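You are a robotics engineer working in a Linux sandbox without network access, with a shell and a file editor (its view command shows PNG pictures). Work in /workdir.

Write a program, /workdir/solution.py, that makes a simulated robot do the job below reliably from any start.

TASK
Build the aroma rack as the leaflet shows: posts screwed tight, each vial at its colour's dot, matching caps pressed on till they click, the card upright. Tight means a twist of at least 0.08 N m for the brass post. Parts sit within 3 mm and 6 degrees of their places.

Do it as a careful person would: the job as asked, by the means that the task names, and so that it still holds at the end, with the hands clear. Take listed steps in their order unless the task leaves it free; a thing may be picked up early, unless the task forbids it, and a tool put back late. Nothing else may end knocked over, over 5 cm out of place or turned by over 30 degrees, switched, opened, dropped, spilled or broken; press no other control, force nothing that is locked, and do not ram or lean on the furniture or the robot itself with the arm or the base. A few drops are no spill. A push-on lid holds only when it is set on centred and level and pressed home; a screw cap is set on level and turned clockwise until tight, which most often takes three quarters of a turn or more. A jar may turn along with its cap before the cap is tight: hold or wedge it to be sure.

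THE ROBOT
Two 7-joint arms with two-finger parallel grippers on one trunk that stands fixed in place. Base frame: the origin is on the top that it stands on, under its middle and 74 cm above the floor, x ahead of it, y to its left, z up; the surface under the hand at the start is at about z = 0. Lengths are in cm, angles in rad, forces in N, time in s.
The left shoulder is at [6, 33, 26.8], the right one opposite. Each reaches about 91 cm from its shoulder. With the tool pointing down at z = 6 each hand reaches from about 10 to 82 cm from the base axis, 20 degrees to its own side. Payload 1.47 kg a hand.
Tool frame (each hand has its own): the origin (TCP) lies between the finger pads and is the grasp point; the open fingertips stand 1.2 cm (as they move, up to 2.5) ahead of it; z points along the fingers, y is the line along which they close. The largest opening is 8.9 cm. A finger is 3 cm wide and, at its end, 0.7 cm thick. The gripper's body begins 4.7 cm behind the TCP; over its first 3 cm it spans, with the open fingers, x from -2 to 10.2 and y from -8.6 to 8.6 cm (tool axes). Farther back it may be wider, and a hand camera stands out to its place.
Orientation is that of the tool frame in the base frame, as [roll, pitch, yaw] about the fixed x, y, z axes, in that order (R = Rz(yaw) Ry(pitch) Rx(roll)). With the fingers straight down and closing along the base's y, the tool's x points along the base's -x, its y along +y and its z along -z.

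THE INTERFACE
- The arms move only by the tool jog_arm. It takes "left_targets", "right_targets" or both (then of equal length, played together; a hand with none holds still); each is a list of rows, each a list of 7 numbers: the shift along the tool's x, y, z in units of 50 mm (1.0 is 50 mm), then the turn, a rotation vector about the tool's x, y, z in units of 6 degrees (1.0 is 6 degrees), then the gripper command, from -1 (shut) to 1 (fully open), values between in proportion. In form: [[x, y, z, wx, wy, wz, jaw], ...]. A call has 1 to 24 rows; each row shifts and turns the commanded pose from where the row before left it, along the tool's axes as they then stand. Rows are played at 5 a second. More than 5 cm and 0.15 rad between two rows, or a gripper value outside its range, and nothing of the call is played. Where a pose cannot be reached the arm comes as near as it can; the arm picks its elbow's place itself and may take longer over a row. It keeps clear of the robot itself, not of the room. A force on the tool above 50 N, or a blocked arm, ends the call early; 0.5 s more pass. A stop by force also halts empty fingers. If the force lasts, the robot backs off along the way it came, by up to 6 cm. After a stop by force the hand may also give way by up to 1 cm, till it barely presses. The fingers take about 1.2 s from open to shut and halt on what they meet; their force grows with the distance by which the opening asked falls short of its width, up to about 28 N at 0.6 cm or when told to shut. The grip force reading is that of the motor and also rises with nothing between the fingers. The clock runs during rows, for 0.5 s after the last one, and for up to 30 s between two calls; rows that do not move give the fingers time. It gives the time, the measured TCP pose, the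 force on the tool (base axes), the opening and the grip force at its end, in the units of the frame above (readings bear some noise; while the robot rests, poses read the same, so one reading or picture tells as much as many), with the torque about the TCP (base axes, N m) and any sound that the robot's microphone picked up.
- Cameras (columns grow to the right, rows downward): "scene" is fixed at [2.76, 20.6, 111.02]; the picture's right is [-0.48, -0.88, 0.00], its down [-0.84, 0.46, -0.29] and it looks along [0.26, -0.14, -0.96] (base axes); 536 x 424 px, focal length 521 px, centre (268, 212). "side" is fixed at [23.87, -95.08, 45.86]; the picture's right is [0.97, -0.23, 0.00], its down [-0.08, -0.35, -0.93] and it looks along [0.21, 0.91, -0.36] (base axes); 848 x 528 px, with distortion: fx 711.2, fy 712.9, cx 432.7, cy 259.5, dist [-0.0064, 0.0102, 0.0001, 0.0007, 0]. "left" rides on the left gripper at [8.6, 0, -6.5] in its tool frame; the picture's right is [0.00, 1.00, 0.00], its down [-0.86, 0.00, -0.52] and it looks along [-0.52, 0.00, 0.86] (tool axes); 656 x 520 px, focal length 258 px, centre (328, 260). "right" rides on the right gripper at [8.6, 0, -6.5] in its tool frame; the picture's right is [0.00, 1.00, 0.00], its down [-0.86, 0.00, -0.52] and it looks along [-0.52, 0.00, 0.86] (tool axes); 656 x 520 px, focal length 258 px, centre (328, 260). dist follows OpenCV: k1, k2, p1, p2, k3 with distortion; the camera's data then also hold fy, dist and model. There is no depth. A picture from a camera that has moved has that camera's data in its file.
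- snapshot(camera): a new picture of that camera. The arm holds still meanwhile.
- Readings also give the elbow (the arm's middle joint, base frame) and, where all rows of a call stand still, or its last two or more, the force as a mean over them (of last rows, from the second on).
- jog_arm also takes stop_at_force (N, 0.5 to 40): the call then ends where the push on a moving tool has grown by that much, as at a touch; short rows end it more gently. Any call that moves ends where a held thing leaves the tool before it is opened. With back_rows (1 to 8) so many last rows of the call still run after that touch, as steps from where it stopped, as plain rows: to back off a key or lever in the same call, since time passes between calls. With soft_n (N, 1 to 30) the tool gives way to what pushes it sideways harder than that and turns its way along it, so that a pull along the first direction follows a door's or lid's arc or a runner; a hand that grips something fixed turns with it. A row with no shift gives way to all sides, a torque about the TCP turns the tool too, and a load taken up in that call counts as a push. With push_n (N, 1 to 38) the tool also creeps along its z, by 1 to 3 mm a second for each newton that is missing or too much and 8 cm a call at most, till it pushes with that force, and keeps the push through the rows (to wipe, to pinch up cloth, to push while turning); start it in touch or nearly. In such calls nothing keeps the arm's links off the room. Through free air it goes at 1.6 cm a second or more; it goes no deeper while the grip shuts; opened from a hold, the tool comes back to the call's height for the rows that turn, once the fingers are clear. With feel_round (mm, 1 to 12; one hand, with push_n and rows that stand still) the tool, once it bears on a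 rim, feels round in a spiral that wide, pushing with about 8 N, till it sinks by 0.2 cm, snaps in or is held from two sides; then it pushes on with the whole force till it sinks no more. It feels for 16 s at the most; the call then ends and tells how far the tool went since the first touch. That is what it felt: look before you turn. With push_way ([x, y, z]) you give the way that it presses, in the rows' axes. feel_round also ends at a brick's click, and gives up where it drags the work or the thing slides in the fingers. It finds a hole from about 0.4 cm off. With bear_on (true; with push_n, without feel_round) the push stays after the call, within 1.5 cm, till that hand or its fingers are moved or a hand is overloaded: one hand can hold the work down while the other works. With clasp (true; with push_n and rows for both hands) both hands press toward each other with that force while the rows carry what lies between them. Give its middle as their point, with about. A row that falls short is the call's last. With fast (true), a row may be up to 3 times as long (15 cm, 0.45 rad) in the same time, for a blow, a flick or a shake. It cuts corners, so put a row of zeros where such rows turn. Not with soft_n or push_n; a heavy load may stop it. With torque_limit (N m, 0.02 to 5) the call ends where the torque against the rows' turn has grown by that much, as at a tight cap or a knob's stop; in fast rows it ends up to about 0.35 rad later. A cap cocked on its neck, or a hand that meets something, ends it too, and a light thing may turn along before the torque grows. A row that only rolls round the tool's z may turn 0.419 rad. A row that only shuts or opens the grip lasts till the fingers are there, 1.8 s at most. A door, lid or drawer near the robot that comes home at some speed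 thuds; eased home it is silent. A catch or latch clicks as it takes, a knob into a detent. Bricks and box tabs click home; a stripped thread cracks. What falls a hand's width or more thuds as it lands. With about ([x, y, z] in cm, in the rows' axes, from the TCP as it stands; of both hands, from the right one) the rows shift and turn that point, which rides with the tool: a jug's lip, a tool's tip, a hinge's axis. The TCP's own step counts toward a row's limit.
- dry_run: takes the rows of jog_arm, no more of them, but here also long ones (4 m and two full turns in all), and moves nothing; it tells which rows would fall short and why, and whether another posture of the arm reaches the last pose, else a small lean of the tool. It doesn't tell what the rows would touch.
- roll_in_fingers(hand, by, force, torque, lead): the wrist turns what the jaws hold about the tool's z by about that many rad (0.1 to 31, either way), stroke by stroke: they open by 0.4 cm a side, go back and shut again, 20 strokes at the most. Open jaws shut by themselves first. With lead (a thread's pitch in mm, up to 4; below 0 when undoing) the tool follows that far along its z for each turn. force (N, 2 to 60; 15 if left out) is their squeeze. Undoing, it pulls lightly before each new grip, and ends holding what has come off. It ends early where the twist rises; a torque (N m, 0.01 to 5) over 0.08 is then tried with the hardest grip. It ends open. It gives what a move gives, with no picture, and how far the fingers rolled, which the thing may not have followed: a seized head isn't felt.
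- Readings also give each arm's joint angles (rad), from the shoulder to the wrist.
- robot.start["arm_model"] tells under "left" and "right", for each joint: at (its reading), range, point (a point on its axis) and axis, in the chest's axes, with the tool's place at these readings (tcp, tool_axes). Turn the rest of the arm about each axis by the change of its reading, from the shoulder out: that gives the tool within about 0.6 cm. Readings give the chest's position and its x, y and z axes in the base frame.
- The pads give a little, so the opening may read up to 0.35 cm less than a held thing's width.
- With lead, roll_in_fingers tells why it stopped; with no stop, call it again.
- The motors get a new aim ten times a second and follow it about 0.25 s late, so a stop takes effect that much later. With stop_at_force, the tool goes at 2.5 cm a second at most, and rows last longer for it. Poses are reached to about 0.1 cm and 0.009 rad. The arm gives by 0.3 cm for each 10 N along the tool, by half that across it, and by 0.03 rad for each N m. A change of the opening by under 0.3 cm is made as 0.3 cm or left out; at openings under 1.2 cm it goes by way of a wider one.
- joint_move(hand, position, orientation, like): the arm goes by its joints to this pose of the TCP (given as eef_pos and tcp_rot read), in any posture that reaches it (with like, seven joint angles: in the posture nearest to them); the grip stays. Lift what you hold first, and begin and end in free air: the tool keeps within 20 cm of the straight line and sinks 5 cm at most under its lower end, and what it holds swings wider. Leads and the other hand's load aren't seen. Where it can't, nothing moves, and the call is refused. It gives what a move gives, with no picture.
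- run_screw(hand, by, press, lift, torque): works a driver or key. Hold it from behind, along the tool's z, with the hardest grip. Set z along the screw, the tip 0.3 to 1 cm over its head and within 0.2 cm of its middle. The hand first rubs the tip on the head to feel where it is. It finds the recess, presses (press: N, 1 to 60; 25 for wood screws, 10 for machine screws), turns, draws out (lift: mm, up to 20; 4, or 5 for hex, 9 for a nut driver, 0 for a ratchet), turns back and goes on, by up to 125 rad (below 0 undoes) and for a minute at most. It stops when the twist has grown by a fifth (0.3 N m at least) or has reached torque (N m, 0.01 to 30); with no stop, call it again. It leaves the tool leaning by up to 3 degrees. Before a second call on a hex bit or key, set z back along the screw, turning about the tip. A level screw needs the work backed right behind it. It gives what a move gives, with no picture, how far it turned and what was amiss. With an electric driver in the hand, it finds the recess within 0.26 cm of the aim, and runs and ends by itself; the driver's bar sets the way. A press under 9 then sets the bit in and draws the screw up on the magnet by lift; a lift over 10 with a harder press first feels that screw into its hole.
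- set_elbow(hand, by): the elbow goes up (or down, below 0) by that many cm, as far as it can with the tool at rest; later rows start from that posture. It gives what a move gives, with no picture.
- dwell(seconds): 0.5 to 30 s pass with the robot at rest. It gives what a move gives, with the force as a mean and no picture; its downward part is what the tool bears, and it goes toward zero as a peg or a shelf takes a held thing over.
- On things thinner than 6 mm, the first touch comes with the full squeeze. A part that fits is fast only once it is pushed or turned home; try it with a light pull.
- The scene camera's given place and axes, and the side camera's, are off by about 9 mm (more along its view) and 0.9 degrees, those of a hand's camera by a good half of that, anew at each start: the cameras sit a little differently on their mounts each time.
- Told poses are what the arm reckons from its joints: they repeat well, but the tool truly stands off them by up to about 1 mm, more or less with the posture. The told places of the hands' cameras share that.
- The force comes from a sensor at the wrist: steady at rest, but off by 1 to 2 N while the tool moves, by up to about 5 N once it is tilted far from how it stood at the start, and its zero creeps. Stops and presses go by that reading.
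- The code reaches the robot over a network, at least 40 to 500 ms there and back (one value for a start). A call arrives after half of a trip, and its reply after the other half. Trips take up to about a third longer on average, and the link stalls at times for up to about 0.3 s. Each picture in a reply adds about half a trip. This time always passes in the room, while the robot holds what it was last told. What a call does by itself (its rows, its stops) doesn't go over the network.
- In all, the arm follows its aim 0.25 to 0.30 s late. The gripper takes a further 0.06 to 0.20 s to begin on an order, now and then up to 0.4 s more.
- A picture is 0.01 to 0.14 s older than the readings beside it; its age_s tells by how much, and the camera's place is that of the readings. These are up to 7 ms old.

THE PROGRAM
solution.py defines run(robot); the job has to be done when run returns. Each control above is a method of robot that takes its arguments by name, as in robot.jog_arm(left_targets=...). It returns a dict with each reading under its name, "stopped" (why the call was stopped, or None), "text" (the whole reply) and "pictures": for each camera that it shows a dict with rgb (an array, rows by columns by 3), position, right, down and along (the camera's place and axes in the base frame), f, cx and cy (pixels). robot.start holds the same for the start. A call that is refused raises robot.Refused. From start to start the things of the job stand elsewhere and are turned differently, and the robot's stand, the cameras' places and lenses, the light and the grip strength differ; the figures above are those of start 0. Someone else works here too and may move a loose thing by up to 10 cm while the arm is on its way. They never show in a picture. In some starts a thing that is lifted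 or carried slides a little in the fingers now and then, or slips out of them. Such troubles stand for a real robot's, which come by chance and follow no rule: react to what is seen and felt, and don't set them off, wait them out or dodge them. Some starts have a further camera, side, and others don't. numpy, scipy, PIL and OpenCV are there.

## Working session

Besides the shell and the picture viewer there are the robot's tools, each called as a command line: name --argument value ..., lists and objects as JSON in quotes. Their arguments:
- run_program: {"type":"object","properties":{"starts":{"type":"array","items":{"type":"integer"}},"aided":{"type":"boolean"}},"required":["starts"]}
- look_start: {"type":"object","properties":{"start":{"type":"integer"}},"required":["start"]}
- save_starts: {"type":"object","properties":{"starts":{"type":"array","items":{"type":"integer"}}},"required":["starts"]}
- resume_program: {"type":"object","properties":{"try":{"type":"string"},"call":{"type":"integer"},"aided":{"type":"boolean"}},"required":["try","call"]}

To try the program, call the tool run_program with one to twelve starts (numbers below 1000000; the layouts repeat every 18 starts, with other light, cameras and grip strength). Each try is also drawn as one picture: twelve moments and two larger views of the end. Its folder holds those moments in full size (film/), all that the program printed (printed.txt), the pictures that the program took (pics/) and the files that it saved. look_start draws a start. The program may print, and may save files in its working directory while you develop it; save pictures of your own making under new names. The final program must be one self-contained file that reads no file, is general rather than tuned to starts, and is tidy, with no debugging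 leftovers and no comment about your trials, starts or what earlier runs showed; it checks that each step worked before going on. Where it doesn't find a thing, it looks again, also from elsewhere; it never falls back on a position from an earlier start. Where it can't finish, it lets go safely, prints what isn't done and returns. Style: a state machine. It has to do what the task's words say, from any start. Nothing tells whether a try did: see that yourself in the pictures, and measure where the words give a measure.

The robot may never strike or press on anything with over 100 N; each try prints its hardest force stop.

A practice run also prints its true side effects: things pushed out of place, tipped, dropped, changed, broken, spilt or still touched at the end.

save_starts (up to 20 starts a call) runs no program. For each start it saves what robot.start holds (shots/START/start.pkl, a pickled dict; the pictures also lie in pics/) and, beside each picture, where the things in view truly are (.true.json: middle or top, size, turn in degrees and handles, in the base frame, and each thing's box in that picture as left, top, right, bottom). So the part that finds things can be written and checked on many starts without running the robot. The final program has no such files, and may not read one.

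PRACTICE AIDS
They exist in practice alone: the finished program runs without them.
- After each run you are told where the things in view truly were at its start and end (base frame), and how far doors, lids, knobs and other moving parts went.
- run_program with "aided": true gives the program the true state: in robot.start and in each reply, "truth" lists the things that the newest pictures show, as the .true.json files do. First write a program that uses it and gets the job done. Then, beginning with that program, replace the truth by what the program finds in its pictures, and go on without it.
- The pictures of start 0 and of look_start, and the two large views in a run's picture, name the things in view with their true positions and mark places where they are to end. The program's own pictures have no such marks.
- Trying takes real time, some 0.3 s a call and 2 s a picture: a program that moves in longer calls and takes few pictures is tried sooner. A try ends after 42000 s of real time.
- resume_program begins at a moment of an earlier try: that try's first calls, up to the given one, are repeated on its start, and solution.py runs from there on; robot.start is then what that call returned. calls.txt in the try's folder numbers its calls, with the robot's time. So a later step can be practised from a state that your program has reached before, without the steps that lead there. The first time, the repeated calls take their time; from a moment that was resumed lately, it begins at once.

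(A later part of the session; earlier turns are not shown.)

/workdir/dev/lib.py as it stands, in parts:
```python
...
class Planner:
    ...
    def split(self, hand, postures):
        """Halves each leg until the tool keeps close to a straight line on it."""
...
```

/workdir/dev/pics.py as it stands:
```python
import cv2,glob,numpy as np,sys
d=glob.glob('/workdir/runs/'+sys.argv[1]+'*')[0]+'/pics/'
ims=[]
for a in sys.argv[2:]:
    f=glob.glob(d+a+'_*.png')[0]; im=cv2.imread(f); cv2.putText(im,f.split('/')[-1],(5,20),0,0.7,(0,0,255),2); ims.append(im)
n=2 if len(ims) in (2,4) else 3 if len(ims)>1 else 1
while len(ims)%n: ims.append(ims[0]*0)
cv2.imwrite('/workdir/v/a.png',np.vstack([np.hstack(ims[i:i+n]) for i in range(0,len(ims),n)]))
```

View /workdir/v/a.png

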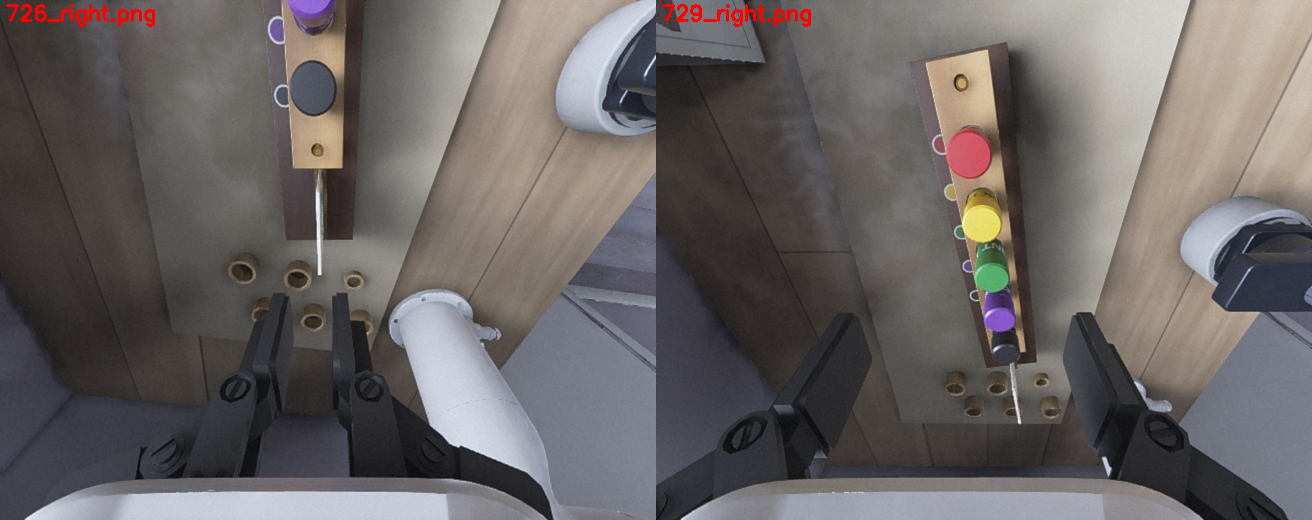

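run_program --starts '[560,562,600,567,568,569,571,575,591,595]'

```text
start 560: the program ran to its end; ended at 1213 s after 602 calls; force stops 0; side effects: none; picture: runs/080_start560/film.png
truly, at the start (base frame, cm): aroma rack base middle [20.4, 2.2, 2.6], turned -90.0 degrees; holed rail middle [42.2, -9.0, 1.4], turned 178.0 degrees; cherry vial middle [28.2, 27.2, 5.8], turned -90.0 degrees; lemon vial middle [25.2, 34.2, 5.8], turned -90.0 degrees; mint vial middle [35.2, 27.2, 5.8], turned -90.0 degrees; violet vial middle [18.2, 34.2, 5.8], turned -90.0 degrees; pepper vial middle [32.2, 34.2, 5.8], turned -90.0 degrees; key card middle [40.2, -25.8, 5.4], turned -90.0 degrees; brass post middle [12.4, 23.0, 0.8], turned -87.0 degrees; brass post middle [16.3, -24.1, 1.7], turned -144.0 degrees; red vial cap middle [25.2, -29.8, 1.8], turned -90.0 degrees; yellow vial cap middle [27.6, -24.3, 1.8], turned 103.0 degrees; green vial cap middle [37.0, -27.5, 1.8], turned -33.0 degrees; purple vial cap middle [34.7, -22.8, 1.8], turned -90.0 degrees; black vial cap middle [23.3, -34.0, 1.8], turned 88.0 degrees; beige work board middle [30.7, 2.2, 1.6], turned -90.0 degrees
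truly, at the end (base frame, cm): aroma rack base middle [20.6, 2.1, 2.6], turned -90.0 degrees; holed rail middle [20.9, 6.0, 7.8], turned -90.0 degrees; cherry vial middle [20.8, 14.8, 7.0], turned 0.0 degrees; lemon vial middle [20.8, 10.4, 7.0], turned 165.0 degrees; mint vial middle [20.9, 6.1, 7.0], turned -149.0 degrees; violet vial middle [20.9, 1.7, 7.0], turned -31.0 degrees; pepper vial middle [20.9, -2.8, 7.0], turned 29.0 degrees; key card middle [20.9, -12.3, 7.6], turned -90.0 degrees; brass post middle [20.9, -6.5, 5.9], turned 75.0 degrees; red vial cap middle [20.8, 14.8, 11.6], turned 60.0 degrees; yellow vial cap middle [20.8, 10.4, 11.6], turned 118.0 degrees; green vial cap middle [20.9, 6.1, 11.6], turned 87.0 degrees; purple vial cap middle [20.9, 1.7, 11.6], turned -105.0 degrees; black vial cap middle [20.9, -2.8, 11.6], turned 133.0 degrees
The aroma rack is built.

start 562: the program ran to its end; ended at 1184 s after 567 calls; force stops 0; side effects: none; picture: runs/080_start562/film.png
truly, at the start (base frame, cm): aroma rack base middle [18.9, -3.2, 2.6], turned -89.0 degrees; holed rail middle [35.4, 5.8, 1.4], turned -107.0 degrees; cherry vial middle [31.8, 22.6, 5.8], turned -89.0 degrees; lemon vial middle [28.7, 29.6, 5.8], turned -89.0 degrees; mint vial middle [38.8, 22.8, 5.8], turned -89.0 degrees; violet vial middle [21.7, 29.5, 5.8], turned -89.0 degrees; pepper vial middle [35.7, 29.7, 5.8], turned -89.0 degrees; key card middle [44.8, -30.1, 5.4], turned -89.0 degrees; brass post middle [19.8, 19.3, 1.7], turned -130.0 degrees; brass post middle [23.2, -29.2, 1.7], turned -53.0 degrees; red vial cap middle [28.9, -37.9, 1.8], turned 83.0 degrees; yellow vial cap middle [31.9, -20.6, 1.8], turned -105.0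 degrees; green vial cap middle [41.4, -33.5, 1.8], turned -13.0 degrees; purple vial cap middle [39.3, -27.2, 1.8], turned -89.0 degrees; black vial cap middle [22.9, -34.5, 1.8], turned -89.0 degrees; beige work board middle [34.8, -2.3, 1.6], turned -89.0 degrees
truly, at the end (base frame, cm): aroma rack base middle [23.8, -2.9, 2.6], turned -89.0 degrees; holed rail middle [24.1, 1.0, 7.8], turned 91.0 degrees; cherry vial middle [24.0, 9.9, 7.0], turned 167.0 degrees; lemon vial middle [24.1, 5.4, 7.0], turned 169.0 degrees; mint vial middle [24.1, 1.1, 7.0], turned 32.0 degrees; violet vial middle [24.2, -3.3, 7.0], turned -88.0 degrees; pepper vial middle [24.2, -7.8, 7.0], turned -88.0 degrees; key card middle [24.3, -17.2, 7.6], turned -90.0 degrees; brass post middle [23.9, 13.7, 5.9], turned -147.0 degrees; brass post middle [24.2, -11.5, 5.9], turned 76.0 degrees; red vial cap middle [24.0, 9.9, 11.6], turned -50.0 degrees; yellow vial cap middle [24.1, 5.4, 11.6], turned 166.0 degrees; green vial cap middle [24.1, 1.1, 11.6], turned 109.0 degrees; purple vial cap middle [24.2, -3.3, 11.6], turned 31.0 degrees; black vial cap middle [24.2, -7.8, 11.6], turned -43.0 degrees
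The aroma rack is built.

start 600: the program ran to its end; ended at 1283 s after 574 calls; force stops 0; side effects: none; picture: runs/080_start600/film.png
truly, at the start (base frame, cm): aroma rack base middle [12.0, -1.0, 2.4], turned -92.0 degrees; holed rail middle [45.8, -5.1, 1.3], turned -160.0 degrees; cherry vial middle [26.8, 18.1, 5.8], turned -89.0 degrees; lemon vial middle [23.6, 25.1, 5.8], turned -89.0 degrees; mint vial middle [33.8, 18.2, 5.8], turned -89.0 degrees; violet vial middle [16.6, 25.0, 5.8], turned -89.0 degrees; pepper vial middle [30.6, 25.2, 5.8], turned -89.0 degrees; key card middle [39.7, -34.7, 5.4], turned -89.0 degrees; brass post middle [19.3, 18.0, 3.7], turned -89.0 degrees; brass post middle [22.6, -33.9, 1.7], turned 136.0 degrees; red vial cap middle [25.2, -43.6, 1.8], turned -53.0 degrees; yellow vial cap middle [26.1, -25.9, 1.8], turned 0.0 degrees; green vial cap middle [33.6, -41.7, 1.8], turned 127.0 degrees; purple vial cap middle [34.1, -31.8, 1.8], turned -89.0 degrees; black vial cap middle [-5.0, -32.4, 0.9], turned -50.0 degrees; aroma rack leaflet middle [57.7, -46.8, 13.3], turned -90.0 degrees
truly, at the end (base frame, cm): aroma rack base middle [25.3, -5.2, 2.6], turned -109.0 degrees; holed rail middle [26.8, -1.6, 7.8], turned -109.0 degrees; cherry vial middle [30.0, 18.5, 2.1], turned -24.0 degrees; lemon vial middle [28.4, 2.6, 7.0], turned 107.0 degrees; mint vial middle [26.8, -1.6, 7.0], turned -27.0 degrees; violet vial middle [25.4, -5.7, 7.0], turned -49.0 degrees; pepper vial middle [24.0, -9.9, 7.0], turned -97.0 degrees; key card middle [39.7, -34.7, 5.4], turned -89.0 degrees; brass post middle [31.0, 10.4, 5.9], turned 29.0 degrees; brass post middle [22.8, -13.5, 5.9],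 turned 95.0 degrees; red vial cap middle [25.2, -43.6, 1.8], turned -53.0 degrees; yellow vial cap middle [26.1, -25.9, 1.8], turned 0.0 degrees; green vial cap middle [33.6, -41.7, 1.8], turned 127.0 degrees; purple vial cap middle [34.1, -31.8, 1.8], turned -89.0 degrees; black vial cap middle [-5.0, -32.4, 0.9], turned -50.0 degrees
Not done (the red vial cannot be gripped): red vial, red cap, yellow cap, green cap, purple cap, black cap, card.

start 567: the program ran to its end; ended at 1159 s after 590 calls; force stops 0; side effects: none; picture: runs/080_start567/film.png
truly, at the start (base frame, cm): aroma rack base middle [20.4, 2.2, 2.6], turned -90.0 degrees; holed rail middle [46.7, 12.6, 1.4], turned 40.0 degrees; cherry vial middle [28.2, 27.2, 5.8], turned -90.0 degrees; lemon vial middle [25.2, 34.2, 5.8], turned -90.0 degrees; mint vial middle [35.2, 27.2, 5.8], turned -90.0 degrees; violet vial middle [18.2, 34.2, 5.8], turned -90.0 degrees; pepper vial middle [32.2, 34.2, 5.8], turned -90.0 degrees; key card middle [40.2, -25.8, 5.4], turned -90.0 degrees; brass post middle [12.2, 22.8, 0.8], turned 115.0 degrees; brass post middle [12.0, -19.6, 1.0], turned 138.0 degrees; red vial cap middle [25.2, -29.8, 1.8], turned -90.0 degrees; yellow vial cap middle [28.0, -25.4, 1.8], turned 23.0 degrees; green vial cap middle [32.3, -32.4, 1.8], turned -148.0 degrees; purple vial cap middle [34.7, -22.8, 1.8], turned -90.0 degrees; black vial cap middle [18.2, -29.8, 1.8], turned -90.0 degrees; beige work board middle [30.7, 2.2, 1.6], turned -90.0 degrees
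truly, at the end (base frame, cm): aroma rack base middle [25.8, 1.7, 2.6], turned -90.0 degrees; holed rail middle [26.1, 5.8, 7.8], turned -90.0 degrees; cherry vial middle [26.1, 14.5, 7.0], turned 30.0 degrees; lemon vial middle [26.1, 10.0, 7.0], turned -150.0 degrees; mint vial middle [26.1, 5.7, 7.0], turned -164.0 degrees; violet vial middle [26.2, 1.3, 7.0], turned -31.0 degrees; pepper vial middle [26.1, -3.0, 7.0], turned 1.0 degrees; key card middle [26.1, -12.6, 7.6], turned -90.0 degrees; brass post middle [26.0, 18.3, 5.9], turned -1.0 degrees; brass post middle [26.1, -6.9, 5.9], turned 60.0 degrees; red vial cap middle [26.1, 14.5, 11.6], turned -40.0 degrees; yellow vial cap middle [26.1, 10.1, 11.6], turned -37.0 degrees; green vial cap middle [26.1, 5.7, 11.6], turned -178.0 degrees; purple vial cap middle [26.2, 1.3, 11.6], turned -105.0 degrees; black vial cap middle [26.1, -3.0, 11.6], turned -15.0 degrees
The aroma rack is built.

start 568: the program ran to its end; ended at 1288 s after 609 calls; force stops 0; side effects: none; picture: runs/080_start568/film.png
truly, at the start (base frame, cm): aroma rack base middle [20.4, 2.2, 2.6], turned -90.0 degrees; holed rail middle [43.8, 3.5, 1.4], turned -128.0 degrees; cherry vial middle [28.2, 27.2, 5.8], turned -90.0 degrees; lemon vial middle [25.2, 34.2, 5.8], turned -90.0 degrees; mint vial middle [35.2, 27.2, 5.8], turned -90.0 degrees; violet vial middle [18.2, 34.2, 5.8], turned -90.0 degrees; pepper vial middle [32.2, 34.2, 5.8], turned -90.0 degrees; key card middle [40.2, -25.8, 5.4], turned -90.0 degrees; brass post middle [19.9, 23.8, 1.7], turned 144.0 degrees; brass post middle [18.0, -25.4, 1.7], turned -98.0 degrees; red vial cap middle [22.9, -31.4, 1.8], turned 132.0 degrees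; yellow vial cap middle [28.0, -20.2, 1.8], turned -29.0 degrees; green vial cap middle [34.8, -31.8, 1.8], turned 132.0 degrees; purple vial cap middle [30.5, -25.2, 1.8], turned 90.0 degrees; black vial cap middle [18.2, -29.8, 1.8], turned -90.0 degrees; beige work board middle [30.7, 2.2, 1.6], turned -90.0 degrees
truly, at the end (base frame, cm): aroma rack base middle [26.8, 2.5, 2.6], turned -110.0 degrees; holed rail middle [28.6, 6.2, 7.8], turned -110.0 degrees; cherry vial middle [31.6, 14.3, 7.0], turned 160.0 degrees; lemon vial middle [30.1, 10.2, 7.0], turned -81.0 degrees; mint vial middle [28.6, 6.1, 7.0], turned 39.0 degrees; violet vial middle [27.0, 2.0, 7.0], turned -35.0 degrees; pepper vial middle [25.5, -2.1, 7.0], turned 56.0 degrees; key card middle [22.1, -11.0, 7.6], turned -111.0 degrees; brass post middle [32.9, 17.9, 5.9], turned 164.0 degrees; brass post middle [24.1, -5.7, 5.9], turned -31.0 degrees; red vial cap middle [31.6, 14.3, 11.6], turned 52.0 degrees; yellow vial cap middle [30.1, 10.2, 11.6], turned -65.0 degrees; green vial cap middle [28.6, 6.1, 11.6], turned -24.0 degrees; purple vial cap middle [27.0, 2.0, 11.6], turned -6.0 degrees; black vial cap middle [25.5, -2.1, 11.6], turned -143.0 degrees
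The aroma rack is built.

start 569: the program ran to its end; ended at 1104 s after 551 calls; force stops 0; side effects: none; picture: runs/080_start569/film.png
truly, at the start (base frame, cm): aroma rack base middle [18.9, -2.1, 2.6], turned -118.0 degrees; holed rail middle [52.7, -13.8, 1.3], turned 176.0 degrees; cherry vial middle [33.2, 22.2, 5.8], turned -90.0 degrees; lemon vial middle [30.2, 29.2, 5.8], turned -90.0 degrees; mint vial middle [40.2, 22.2, 5.8], turned -90.0 degrees; violet vial middle [23.2, 29.2, 5.8], turned -90.0 degrees; pepper vial middle [37.2, 29.2, 5.8], turned -90.0 degrees; key card middle [45.2, -30.8, 5.4], turned -90.0 degrees; brass post middle [21.2, 21.8, 1.7], turned 180.0 degrees; brass post middle [27.6, -24.7, 1.7], turned -123.0 degrees; red vial cap middle [30.2, -34.8, 1.8], turned -90.0 degrees; yellow vial cap middle [34.5, -29.9, 1.8], turned -72.0 degrees; green vial cap middle [41.8, -35.1, 1.8], turned 153.0 degrees; purple vial cap middle [40.0, -26.7, 1.8], turned 163.0 degrees; black vial cap middle [25.6, -36.0, 1.8], turned -130.0 degrees; beige work board middle [35.7, -2.8, 1.6], turned -90.0 degrees
truly, at the end (base frame, cm): aroma rack base middle [28.6, -0.7, 2.6], turned -91.0 degrees; holed rail middle [29.1, 3.2, 7.8], turned -91.0 degrees; cherry vial middle [29.1, 12.0, 7.0], turned 149.0 degrees; lemon vial middle [29.1, 7.6, 7.0], turned -167.0 degrees; mint vial middle [29.0, 3.3, 7.0], turned -91.0 degrees; violet vial middle [28.9, -1.1, 7.0], turned 64.0 degrees; pepper vial middle [28.9, -5.5, 7.0], turned 62.0 degrees; key card middle [28.9, -15.1, 7.6], turned -91.0 degrees; brass post middle [29.1, 15.9, 5.9], turned -120.0 degrees; brass post middle [28.9, -9.3, 5.9], turned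 -104.0 degrees; red vial cap middle [29.1, 12.0, 11.6], turned 74.0 degrees; yellow vial cap middle [29.1, 7.6, 11.6], turned -88.0 degrees; green vial cap middle [29.0, 3.3, 11.6], turned -103.0 degrees; purple vial cap middle [28.9, -1.1, 11.6], turned -108.0 degrees; black vial cap middle [28.9, -5.5, 11.6], turned -90.0 degrees
The aroma rack is built.

start 571: the program ran to its end; ended at 1242 s after 610 calls; force stops 0; side effects: none; picture: runs/080_start571/film.png
truly, at the start (base frame, cm): aroma rack base middle [14.0, 0.3, 1.7], turned 91.0 degrees; holed rail middle [39.0, -8.5, 1.4], turned -69.0 degrees; cherry vial middle [33.2, 22.2, 5.8], turned -90.0 degrees; lemon vial middle [30.2, 29.2, 5.8], turned -90.0 degrees; mint vial middle [40.2, 22.2, 5.8], turned -90.0 degrees; violet vial middle [23.2, 29.2, 5.8], turned -90.0 degrees; pepper vial middle [37.2, 29.2, 5.8], turned -90.0 degrees; key card middle [45.2, -30.8, 5.4], turned -90.0 degrees; brass post middle [28.6, 24.2, 1.7], turned 166.0 degrees; brass post middle [23.6, -24.7, 1.7], turned -113.0 degrees; red vial cap middle [30.2, -34.8, 1.8], turned -90.0 degrees; yellow vial cap middle [34.9, -31.6, 1.8], turned 142.0 degrees; green vial cap middle [37.4, -40.3, 1.8], turned -45.0 degrees; purple vial cap middle [39.7, -27.8, 1.8], turned -90.0 degrees; black vial cap middle [25.0, -38.3, 1.8], turned -156.0 degrees; beige work board middle [35.7, -2.8, 1.6], turned -90.0 degrees
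truly, at the end (base frame, cm): aroma rack base middle [26.0, -0.5, 2.6], turned 90.0 degrees; holed rail middle [25.8, -4.4, 7.8], turned -90.0 degrees; cherry vial middle [25.8, -13.2, 7.0], turned 0.0 degrees; lemon vial middle [25.8, -8.9, 7.0], turned 135.0 degrees; mint vial middle [25.8, -4.5, 7.0], turned 15.0 degrees; violet vial middle [25.7, -0.1, 7.0], turned 119.0 degrees; pepper vial middle [25.7, 4.3, 7.0], turned 30.0 degrees; key card middle [25.7, 13.9, 7.6], turned 90.0 degrees; brass post middle [25.7, -17.1, 5.9], turned 19.0 degrees; brass post middle [25.7, 8.1, 5.9], turned -25.0 degrees; red vial cap middle [25.8, -13.2, 11.6], turned -60.0 degrees; yellow vial cap middle [25.8, -8.9, 11.6], turned 37.0 degrees; green vial cap middle [25.8, -4.5, 11.6], turned 121.0 degrees; purple vial cap middle [25.7, -0.1, 11.6], turned -28.0 degrees; black vial cap middle [25.7, 4.3, 11.6], turned 100.0 degrees
The aroma rack is built.

start 575: the program ran to its end; ended at 1194 s after 595 calls; force stops 0; side effects: none; picture: runs/080_start575/film.png
truly, at the start (base frame, cm): aroma rack base middle [20.4, 2.2, 2.6], turned -90.0 degrees; holed rail middle [44.2, 1.6, 1.4], turned -39.0 degrees; cherry vial middle [28.2, 27.2, 5.8], turned -90.0 degrees; lemon vial middle [25.2, 34.2, 5.8], turned -90.0 degrees; mint vial middle [35.2, 27.2, 5.8], turned -90.0 degrees; violet vial middle [18.2, 34.2, 5.8], turned -90.0 degrees; pepper vial middle [32.2, 34.2, 5.8], turned -90.0 degrees; key card middle [40.2, -25.8, 5.4], turned -90.0 degrees; brass post middle [12.5, 24.3, 1.1], turned -81.0 degrees; brass post middle [16.6, -22.5, 1.7], turned 164.0 degrees; red vial cap middle [24.0, -34.4, 1.8], turned -35.0 degrees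; yellow vial cap middle [28.6, -26.0, 1.8], turned -164.0 degrees; green vial cap middle [30.4, -31.5, 1.8], turned 13.0 degrees; purple vial cap middle [34.2, -27.1, 1.8], turned 90.0 degrees; black vial cap middle [17.7, -31.1, 1.8], turned 38.0 degrees; aroma rack leaflet middle [58.6, -33.8, 13.3], turned -89.0 degrees
truly, at the end (base frame, cm): aroma rack base middle [25.5, -2.1, 2.6], turned -80.0 degrees; holed rail middle [25.1, 1.8, 7.8], turned -80.0 degrees; cherry vial middle [23.6, 10.5, 7.0], turned -112.0 degrees; lemon vial middle [24.3, 6.1, 7.0], turned -155.0 degrees; mint vial middle [25.1, 1.8, 7.0], turned -156.0 degrees; violet vial middle [25.9, -2.5, 7.0], turned -20.0 degrees; pepper vial middle [26.6, -6.9, 7.0], turned 62.0 degrees; key card middle [28.2, -16.2, 7.6], turned -80.0 degrees; brass post middle [23.0, 14.3, 5.9], turned 148.0 degrees; brass post middle [27.3, -10.5, 5.9], turned 49.0 degrees; red vial cap middle [23.6, 10.5, 11.6], turned 125.0 degrees; yellow vial cap middle [24.3, 6.1, 11.6], turned 70.0 degrees; green vial cap middle [25.1, 1.8, 11.6], turned 54.0 degrees; purple vial cap middle [25.9, -2.5, 11.6], turned -51.0 degrees; black vial cap middle [26.6, -6.9, 11.6], turned 108.0 degrees
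The aroma rack is built.

start 591: the program ran to its end; ended at 1089 s after 528 calls; force stops 0; side effects: none; picture: runs/080_start591/film.png
truly, at the start (base frame, cm): aroma rack base middle [21.1, 7.5, 2.6], turned 82.0 degrees; holed rail middle [47.9, 18.7, 1.4], turned -157.0 degrees; cherry vial middle [33.2, 32.2, 5.8], turned -90.0 degrees; lemon vial middle [30.2, 39.2, 5.8], turned -90.0 degrees; mint vial middle [40.2, 32.2, 5.8], turned -90.0 degrees; violet vial middle [23.2, 39.2, 5.8], turned -90.0 degrees; pepper vial middle [37.2, 39.2, 5.8], turned -90.0 degrees; key card middle [45.2, -20.8, 5.4], turned -90.0 degrees; brass post middle [18.2, 30.7, 1.4], turned -180.0 degrees; brass post middle [15.7, -13.5, 0.8], turned -34.0 degrees; red vial cap middle [30.2, -24.8, 1.8], turned -90.0 degrees; yellow vial cap middle [34.9, -19.6, 1.8], turned 56.0 degrees; green vial cap middle [39.6, -25.2, 1.8], turned 82.0 degrees; purple vial cap middle [41.5, -16.9, 1.8], turned 104.0 degrees; black vial cap middle [24.5, -30.0, 1.8], turned -152.0 degrees; beige work board middle [35.7, 7.2, 1.6], turned -90.0 degrees
truly, at the end (base frame, cm): aroma rack base middle [27.6, 6.9, 2.6], turned 100.0 degrees; holed rail middle [28.0, 2.9, 7.8], turned 100.0 degrees; cherry vial middle [29.6, -5.7, 7.0], turned 101.0 degrees; lemon vial middle [28.8, -1.3, 7.0], turned -155.0 degrees; mint vial middle [28.1, 2.9, 7.0], turned 99.0 degrees; violet vial middle [27.3, 7.2, 7.0], turned 158.0 degrees; pepper vial middle [26.6, 11.6, 7.0], turned -98.0 degrees; key card middle [24.9, 20.9, 7.6], turned 100.0 degrees; brass post middle [25.9, 15.4, 5.9], turned 119.0 degrees; brass post middle [30.1, -9.5, 5.9], turned -1.0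 degrees; red vial cap middle [29.6, -5.7, 11.6], turned 70.0 degrees; yellow vial cap middle [28.8, -1.3, 11.6], turned 155.0 degrees; green vial cap middle [28.1, 2.9, 11.6], turned 155.0 degrees; purple vial cap middle [27.3, 7.2, 11.6], turned 84.0 degrees; black vial cap middle [26.6, 11.6, 11.6], turned 113.0 degrees
The aroma rack is built.

start 595: the program ran to its end; ended at 1496 s after 656 calls; force stops 0; side effects: none; picture: runs/080_start595/film.png
truly, at the start (base frame, cm): aroma rack base middle [15.1, 0.4, 2.6], turned 98.0 degrees; holed rail middle [44.7, 11.6, 1.4], turned -44.0 degrees; cherry vial middle [27.1, 26.3, 5.8], turned -91.0 degrees; lemon vial middle [24.2, 33.4, 5.8], turned -91.0 degrees; mint vial middle [34.1, 26.3, 5.8], turned -91.0 degrees; violet vial middle [17.2, 33.4, 5.8], turned -91.0 degrees; pepper vial middle [31.2, 33.3, 5.8], turned -91.0 degrees; key card middle [38.5, -26.8, 5.4], turned -91.0 degrees; brass post middle [9.7, 24.0, 0.8], turned 116.0 degrees; brass post middle [9.0, -21.3, 0.8], turned -86.0 degrees; red vial cap middle [22.9, -32.0, 1.8], turned 49.0 degrees; yellow vial cap middle [26.6, -23.7, 1.8], turned -91.0 degrees; green vial cap middle [30.5, -30.7, 1.8], turned -91.0 degrees; purple vial cap middle [33.1, -23.7, 1.8], turned -91.0 degrees; black vial cap middle [17.5, -35.0, 1.8], turned 111.0 degrees; beige work board middle [29.3, 1.3, 1.6], turned -91.0 degrees
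truly, at the end (base frame, cm): aroma rack base middle [28.0, 1.6, 2.6], turned 99.0 degrees; holed rail middle [28.3, -2.5, 7.8], turned 100.0 degrees; cherry vial middle [29.8, -11.1, 7.0], turned -163.0 degrees; lemon vial middle [29.1, -6.8, 7.0], turned 39.0 degrees; mint vial middle [28.3, -2.4, 7.0], turned -143.0 degrees; violet vial middle [27.6, 1.9, 7.0], turned -171.0 degrees; pepper vial middle [26.9, 6.2, 7.0], turned -128.0 degrees; key card middle [25.4, 15.6, 7.6], turned 99.0 degrees; brass post middle [26.3, 10.0, 5.9], turned -171.0 degrees; red vial cap middle [29.8, -11.1, 11.6], turned 88.0 degrees; yellow vial cap middle [29.1, -6.8, 11.6], turned 9.0 degrees; green vial cap middle [28.3, -2.4, 11.6], turned 39.0 degrees; purple vial cap middle [27.6, 1.9, 11.6], turned -21.0 degrees; black vial cap middle [26.9, 6.2, 11.6], turned 11.0 degrees
The aroma rack is built.
```

```bash
cd /workdir && md5sum solution.py data/final_079.py && ls runs/080_start600/pics | grep png | tr '\n' ' ' | tail -c 1100; echo; for s in 560 595; do ls runs/080_start$s/pics | grep png | tail -4 | tr '\n' ' '; echo; done
```

```text
6f1730f99c6ded9291b9443655cb8e2b  solution.py
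6f1730f99c6ded9291b9443655cb8e2b  data/final_079.py
2_left.png 325_left.png 328_left.png 331_left.png 334_left.png 336_left.png 339_left.png 343_left.png 348_left.png 352_left.png 356_left.png 360_left.png 364_left.png 368_left.png 372_left.png 376_left.png 381_left.png 385_left.png 389_left.png 393_left.png 397_left.png 401_left.png 405_left.png 410_left.png 414_left.png 418_left.png 422_left.png 426_left.png 430_left.png 434_left.png 438_left.png 442_left.png 447_left.png 451_left.png 455_left.png 459_left.png 463_left.png 467_left.png 471_left.png 475_left.png 480_left.png 488_left.png 491_left.png 494_left.png 497_left.png 500_left.png 506_right.png 510_right.png 513_right.png 515_right.png 518_right.png 521_right.png 523_right.png 528_right.png 531_right.png 535_right.png 538_right.png 541_right.png 544_right.png 546_right.png 551_right.png 554_right.png 557_right.png 559_right.png 562_right.png 565_right.png 568_right.png 573_right.png 576_right.png 579_right.png 582_right.png 585_right.png 588_right.png 590_right.png 595_right.png 600_right.png 604_right.png 608_right.png 615_right.png 618_right.png 621_right.png 624_right.png 
642_right.png 645_right.png 648_right.png 651_right.png 
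701_right.png 704_right.png 707_right.png 711_right.png 
```

View /workdir/runs/080_start600/film.png

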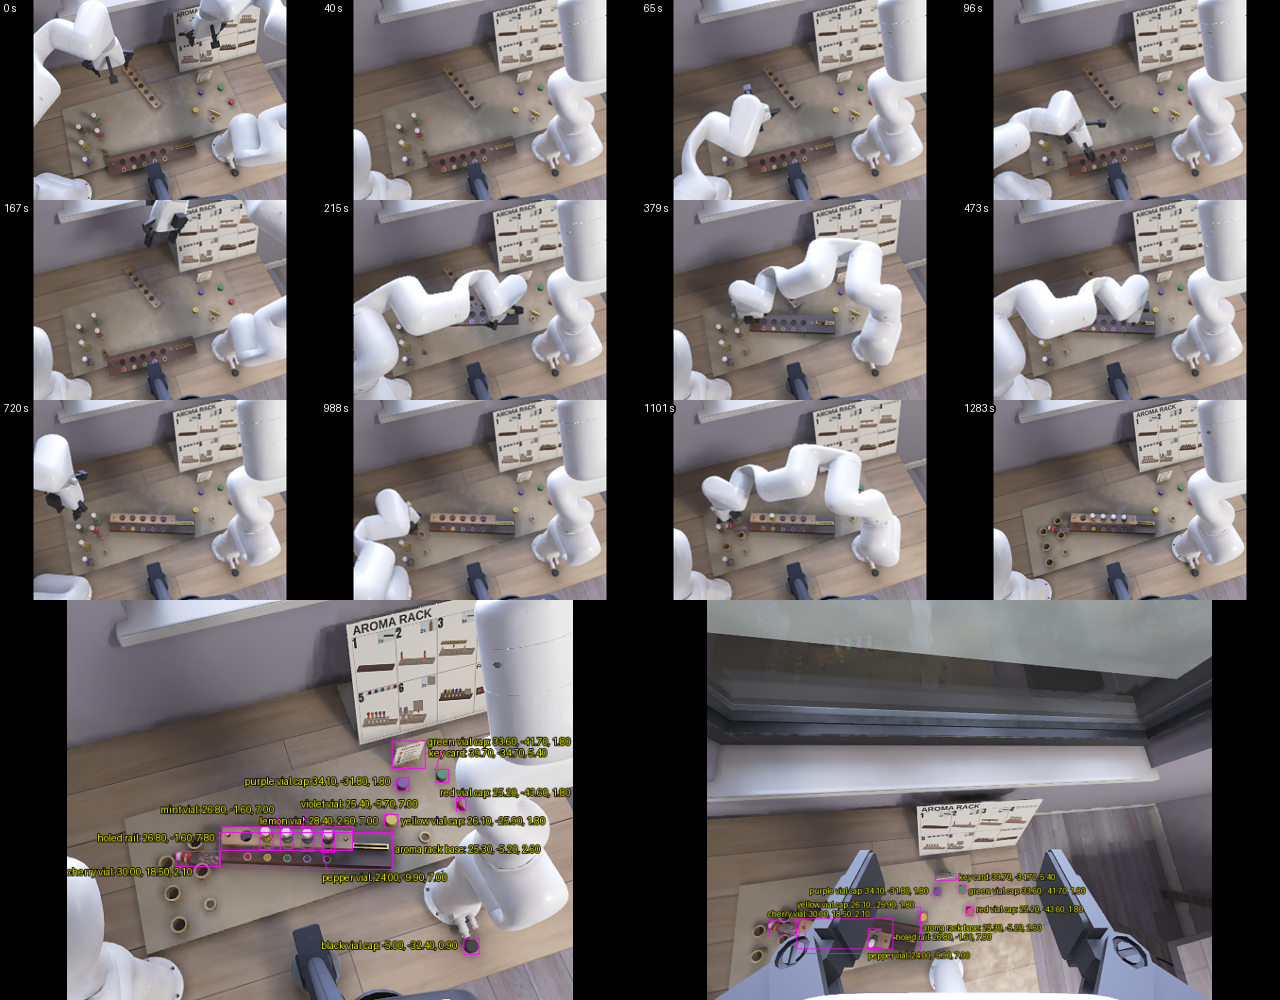

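```bash
cd /workdir && ls runs/080_start600/pics | grep png | tr '\n' ' ' | grep -o "2[6-9][0-9]_[a-z]*\|3[0-4][0-9]_[a-z]*" | tr '\n' ' '; echo; awk '$2>600 && $2<740' runs/080_start600/calls.txt | tr '\n' ';' | sed 's/ s / /g' | cut -c1-2200; python dev/pics.py 080_start600 615 618 621 624
```

```text
261_right 265_right 267_right 272_right 275_right 278_right 282_right 285_right 288_right 291_right 294_right 297_right 303_left 306_left 309_left 312_left 315_left 318_left 322_left 325_left 328_left 331_left 334_left 336_left 339_left 343_left 348_left 
198 603.1 jog_arm;199 603.4 snapshot;200 605.8 jog_arm;201 606.2 snapshot;202 608.0 jog_arm;203 609.6 jog_arm;204 610.0 snapshot;205 612.5 joint_move;206 613.9 dwell;207 614.2 snapshot;208 618.6 jog_arm;209 619.0 snapshot;210 623.7 jog_arm;211 624.1 snapshot;212 625.5 jog_arm;213 628.2 jog_arm;214 629.8 jog_arm;215 631.7 jog_arm;216 632.0 snapshot;217 636.0 joint_move;218 637.9 joint_move;219 640.8 joint_move;220 642.9 jog_arm;221 643.2 snapshot;222 645.5 jog_arm;223 651.6 jog_arm;224 651.9 snapshot;225 654.0 jog_arm;226 654.3 snapshot;227 656.2 jog_arm;228 658.7 jog_arm;229 661.0 joint_move;230 663.5 jog_arm;231 663.9 snapshot;232 667.4 joint_move;233 668.7 jog_arm;234 669.0 snapshot;235 673.5 joint_move;236 674.7 jog_arm;237 675.1 snapshot;238 682.8 joint_move;239 684.2 jog_arm;240 684.5 snapshot;241 688.1 joint_move;242 689.4 jog_arm;243 689.7 snapshot;244 695.9 joint_move;245 697.2 jog_arm;246 697.5 snapshot;247 700.2 joint_move;248 701.5 jog_arm;249 701.8 snapshot;250 703.7 joint_move;251 705.0 jog_arm;252 705.3 snapshot;253 708.5 joint_move;254 709.8 jog_arm;255 710.1 snapshot;256 717.0 joint_move;257 720.4 joint_move;258 722.0 joint_move;259 724.3 jog_arm;260 724.6 snapshot;261 727.9 joint_move;262 729.1 jog_arm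;263 729.5 snapshot;264 734.9 joint_move;265 736.2 jog_arm;266 736.5 snapshot;267 738.9 joint_move;
```

View /workdir/v/a.png

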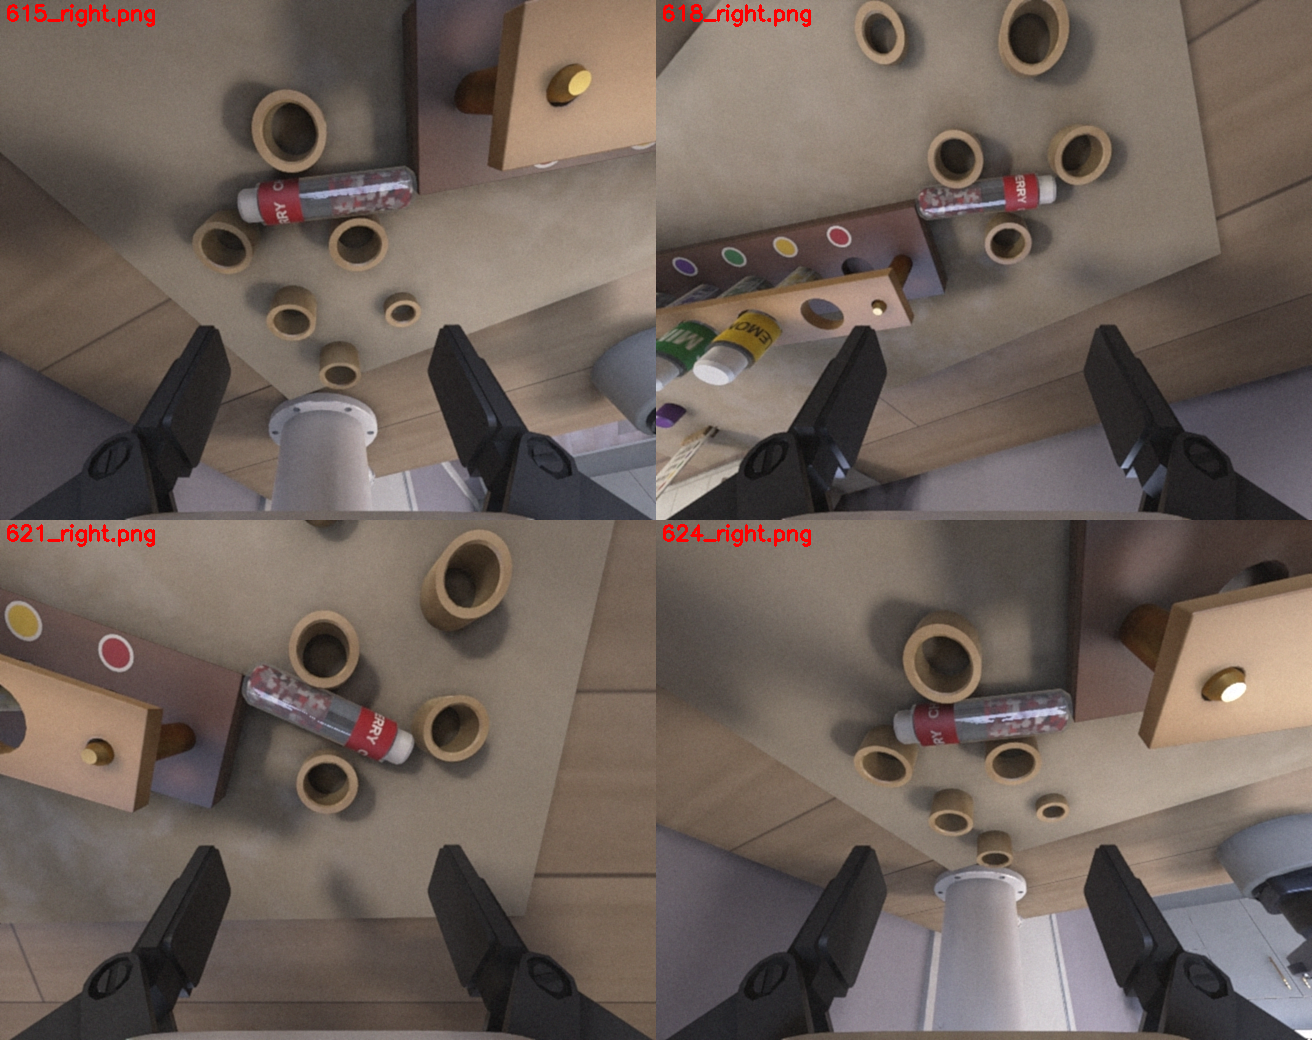

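```bash
cd /workdir && python - <<'E'
import cv2,numpy as np
fs=[('600','272'),('600','275'),('600','278'),('600','282'),('560','645'),('595','704')]
ims=[]
for s,n in fs:
    im=cv2.imread(f'runs/080_start{s}/pics/{n}_right.png'); cv2.putText(im,f'{s}: {n}',(5,25),0,0.9,(0,0,255),2); ims.append(cv2.resize(im,None,fx=.7,fy=.7,interpolation=cv2.INTER_AREA))
cv2.imwrite('v/a.png',np.vstack([np.hstack(ims[:3]),np.hstack(ims[3:])]))
E
```

```text
(no output)
```

View /workdir/v/a.png

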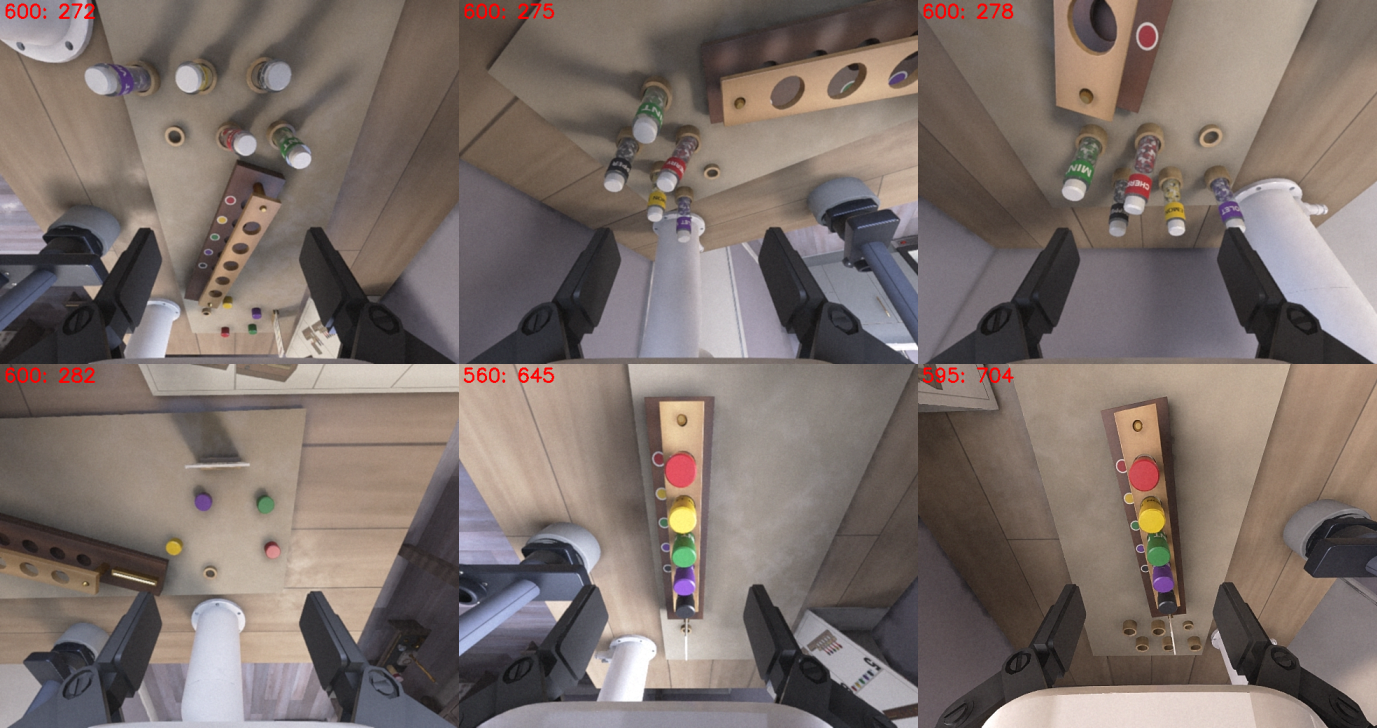

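```bash
cd /workdir && cat > dev/bytime.py <<'E'
import cv2,numpy as np,glob,sys,re
d=glob.glob('/workdir/runs/'+sys.argv[1]+'*')[0]
snaps=[l.split() for l in open(d+'/calls.txt') if 'snapshot' in l]
pics=[f for f in sorted(glob.glob(d+'/pics/*.png')) if not f.split('/')[-1].startswith('000')]
print(len(snaps),len(pics))
ims=[]
for c in sys.argv[2:]:
    k=[s[0] for s in snaps].index(c); im=cv2.imread(pics[k]); cv2.putText(im,f'call {c} {snaps[k][1]}s {pics[k].split("/")[-1][:-4]}',(5,25),0,0.8,(0,0,255),2); ims.append(cv2.resize(im,None,fx=.7,fy=.7,interpolation=cv2.INTER_AREA))
while len(ims)%3: ims.append(ims[0]*0)
cv2.imwrite('/workdir/v/a.png',np.vstack([np.hstack(ims[i:i+3]) for i in range(0,len(ims),3)]))
E
python dev/bytime.py 080_start600 216 221 224 226 231 234; awk '$2>=738 && $2<1100 {printf "%s:%s ", $1, substr($4,1,2)}' runs/080_start600/calls.txt
```

```text
160 160
267:jo 268:jo 269:sn 270:jo 271:jo 272:sn 273:jo 274:jo 275:sn 276:jo 277:jo 278:sn 279:jo 280:jo 281:sn 282:jo 283:jo 284:sn 285:jo 286:jo 287:sn 288:jo 289:dw 290:sn 291:jo 292:sn 293:jo 294:jo 295:sn 296:jo 297:jo 298:jo 299:sn 300:jo 301:jo 302:jo 303:sn 304:jo 305:jo 306:jo 307:sn 308:jo 309:jo 310:jo 311:sn 312:jo 313:jo 314:jo 315:sn 316:jo 317:jo 318:jo 319:sn 320:jo 321:jo 322:jo 323:sn 324:jo 325:jo 326:jo 327:sn 328:jo 329:jo 330:jo 331:sn 332:jo 333:jo 334:jo 335:sn 336:jo 337:jo 338:jo 339:sn 340:jo 341:jo 342:jo 343:sn 344:jo 345:jo 346:jo 347:sn 348:jo 349:jo 350:jo 351:sn 352:jo 353:jo 354:jo 355:sn 356:jo 357:jo 358:jo 359:sn 360:jo 361:jo 362:jo 363:dw 364:sn 365:jo 366:jo 367:sn 368:jo 369:jo 370:jo 371:sn 372:jo 373:jo 374:jo 375:sn 376:jo 377:jo 378:jo 379:sn 380:jo 381:jo 382:jo 383:sn 384:jo 385:jo 386:jo 387:sn 388:jo 389:jo 390:jo 391:sn 392:jo 393:jo 394:jo 395:sn 396:jo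 397:jo 398:jo 399:sn 400:jo 401:jo 402:jo 403:sn 404:jo 405:jo 406:jo 407:sn 408:jo 409:jo 410:jo 411:sn 412:jo 413:jo 414:jo 415:sn 416:jo 417:jo 418:jo 419:sn 420:jo 421:jo 422:jo 423:sn 424:jo 425:jo 426:jo 427:sn 428:jo 429:jo 430:jo 431:sn 432:jo 433:jo 434:jo 435:jo 436:jo 437:jo 438:jo 439:sn 440:jo 441:jo 442:sn 443:jo 444:jo 445:sn 446:jo 447:jo 448:sn 449:jo 450:jo 451:sn 452:jo 453:jo 454:jo 455:jo 456:jo 457:sn 458:jo 459:jo 460:sn 461:jo 462:jo 463:sn 464:jo 465:sn 466:jo 467:jo 468:sn 469:jo 470:dw 471:sn 472:jo 473:sn 474:jo 475:jo 476:jo 477:jo 478:sn 479:jo 480:jo 481:sn 482:jo 
```

View /workdir/v/a.png

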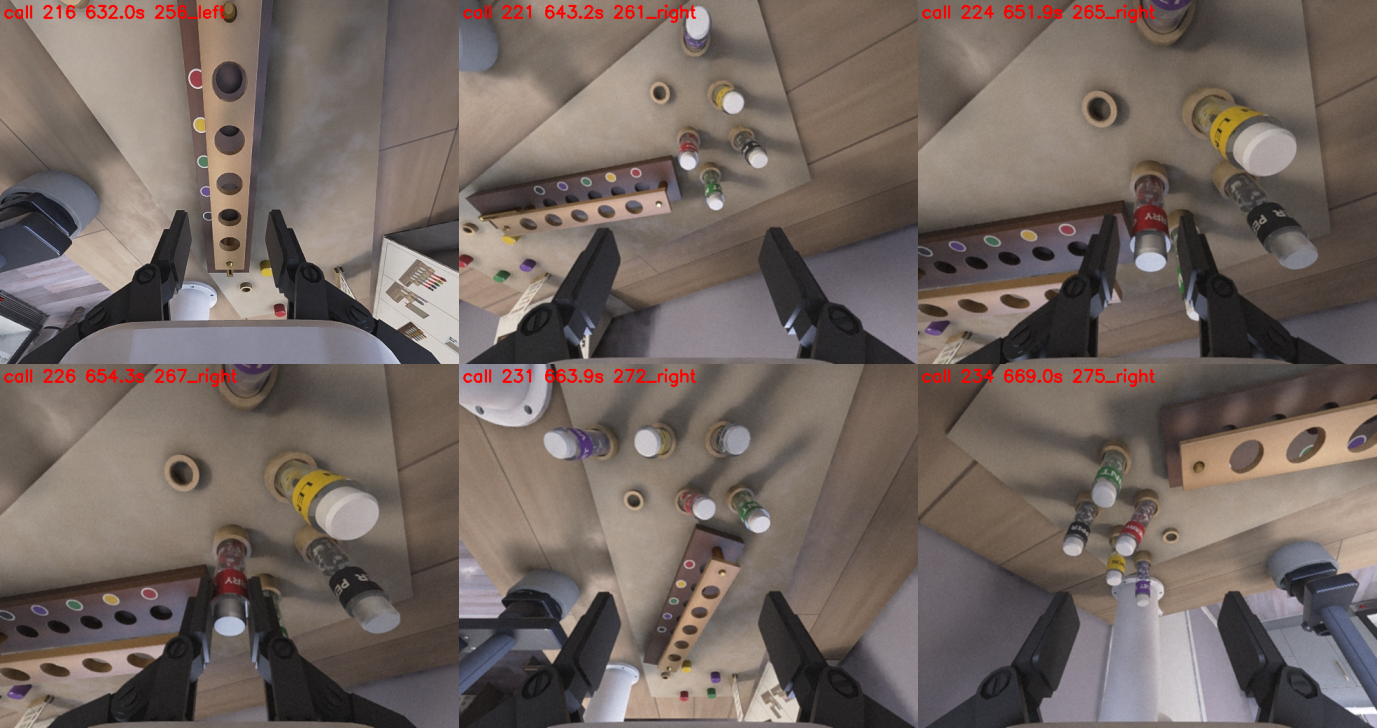

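```bash
cd /workdir && python dev/bytime.py 080_start600 260 272 281 284 287 290 292 295 299; sed -n 283,301p runs/080_start600/calls.txt | tr '\n' ';'; sed -n '/^class Eyes/,$p' src/h_eyes.py | sed -n '/def detect/,$p'
```

```text
160 160
283 771.2 s jog_arm;284 771.5 s snapshot;285 773.3 s jog_arm;286 775.8 s jog_arm;287 776.2 s snapshot;288 778.5 s joint_move;289 779.9 s dwell;290 780.2 s snapshot;291 783.4 s jog_arm;292 783.7 s snapshot;293 786.1 s jog_arm;294 788.2 s jog_arm;295 788.5 s snapshot;296 790.4 s jog_arm;297 791.7 s jog_arm;298 793.8 s jog_arm;299 794.2 s snapshot;300 796.0 s jog_arm;301 797.3 s jog_arm;    def detect(self, parts, views, around=None, fallen=True):
        """Searches the views for parts of one kind, all over or around a point; tells whether all were found."""
        world, kind = self.world, parts[0].kind
        top = TopView() if around is None else patch_around(around, 16 + SHAPES[kind][0].half[0])
        for part in parts:
            if part.pose is not None:
                part.last = middle_of(part)
            world.place(part, None)
        if kind not in PAINTED:
            finder = {"base": find_base, "rail": find_rail, "card": find_card}[kind]
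            world.place(parts[0], finder(views, world, top))
        else:
            frames = find_standing(parts, views, world, top)
            found = allot(parts, frames, views, world)
            for group in [parts] if kind == "post" else [[part] for part in parts]:
                if fallen and (kind == "post" or found.get(group[0], (0,))[0] < 0.55):
                    frames += find_fallen(group, views, world, top)
            for part, (score, frame) in (allot(parts, frames, views, world) if fallen else found).items():
                note("detect", part.name, score, frame[:3, 3], part=part, frame=frame) if score < 0.55 or len(parts) == 1 else None
                world.place(part, frame if score > SURE else None)
                part.doubted = score < 0.55
        return all(part.pose is not None for part in parts)

    def seek(self, part):
        """Looks for a part: where it was last, then all over the table, then in every nook."""
        last, views = part.last if part.pose is None else middle_of(part), []
        if last is not None:
            last = np.array([*last[:2], 1.5])
            for distances in ((26, 30), (26, 30), (23, 28, 33)):
                views += self.look_at(last, views, [part], distances=distances)
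                if len(views) > 1 and self.detect([part], views, last):
                    return
            for hand in sorted(HANDS, key=self.body.is_parked):
                views = self.survey(hand, -5)
                if views and self.detect([part], views):
                    return
        side = 1 if part.kind in ("cap", "card") else -1
        for x, y in [(x, y * mirror) for mirror in (side, -side) for x, y in NOOKS]:
            point = np.array([x, y, 1.0])
            views = self.look_at(point, distances=(22, 28, 34))
            views += self.look_at(point, views, distances=(22, 28, 34))
            if views and self.detect([part], views, point):
                return
        raise Hopeless(f"the {part.name} is nowhere to be seen")
```

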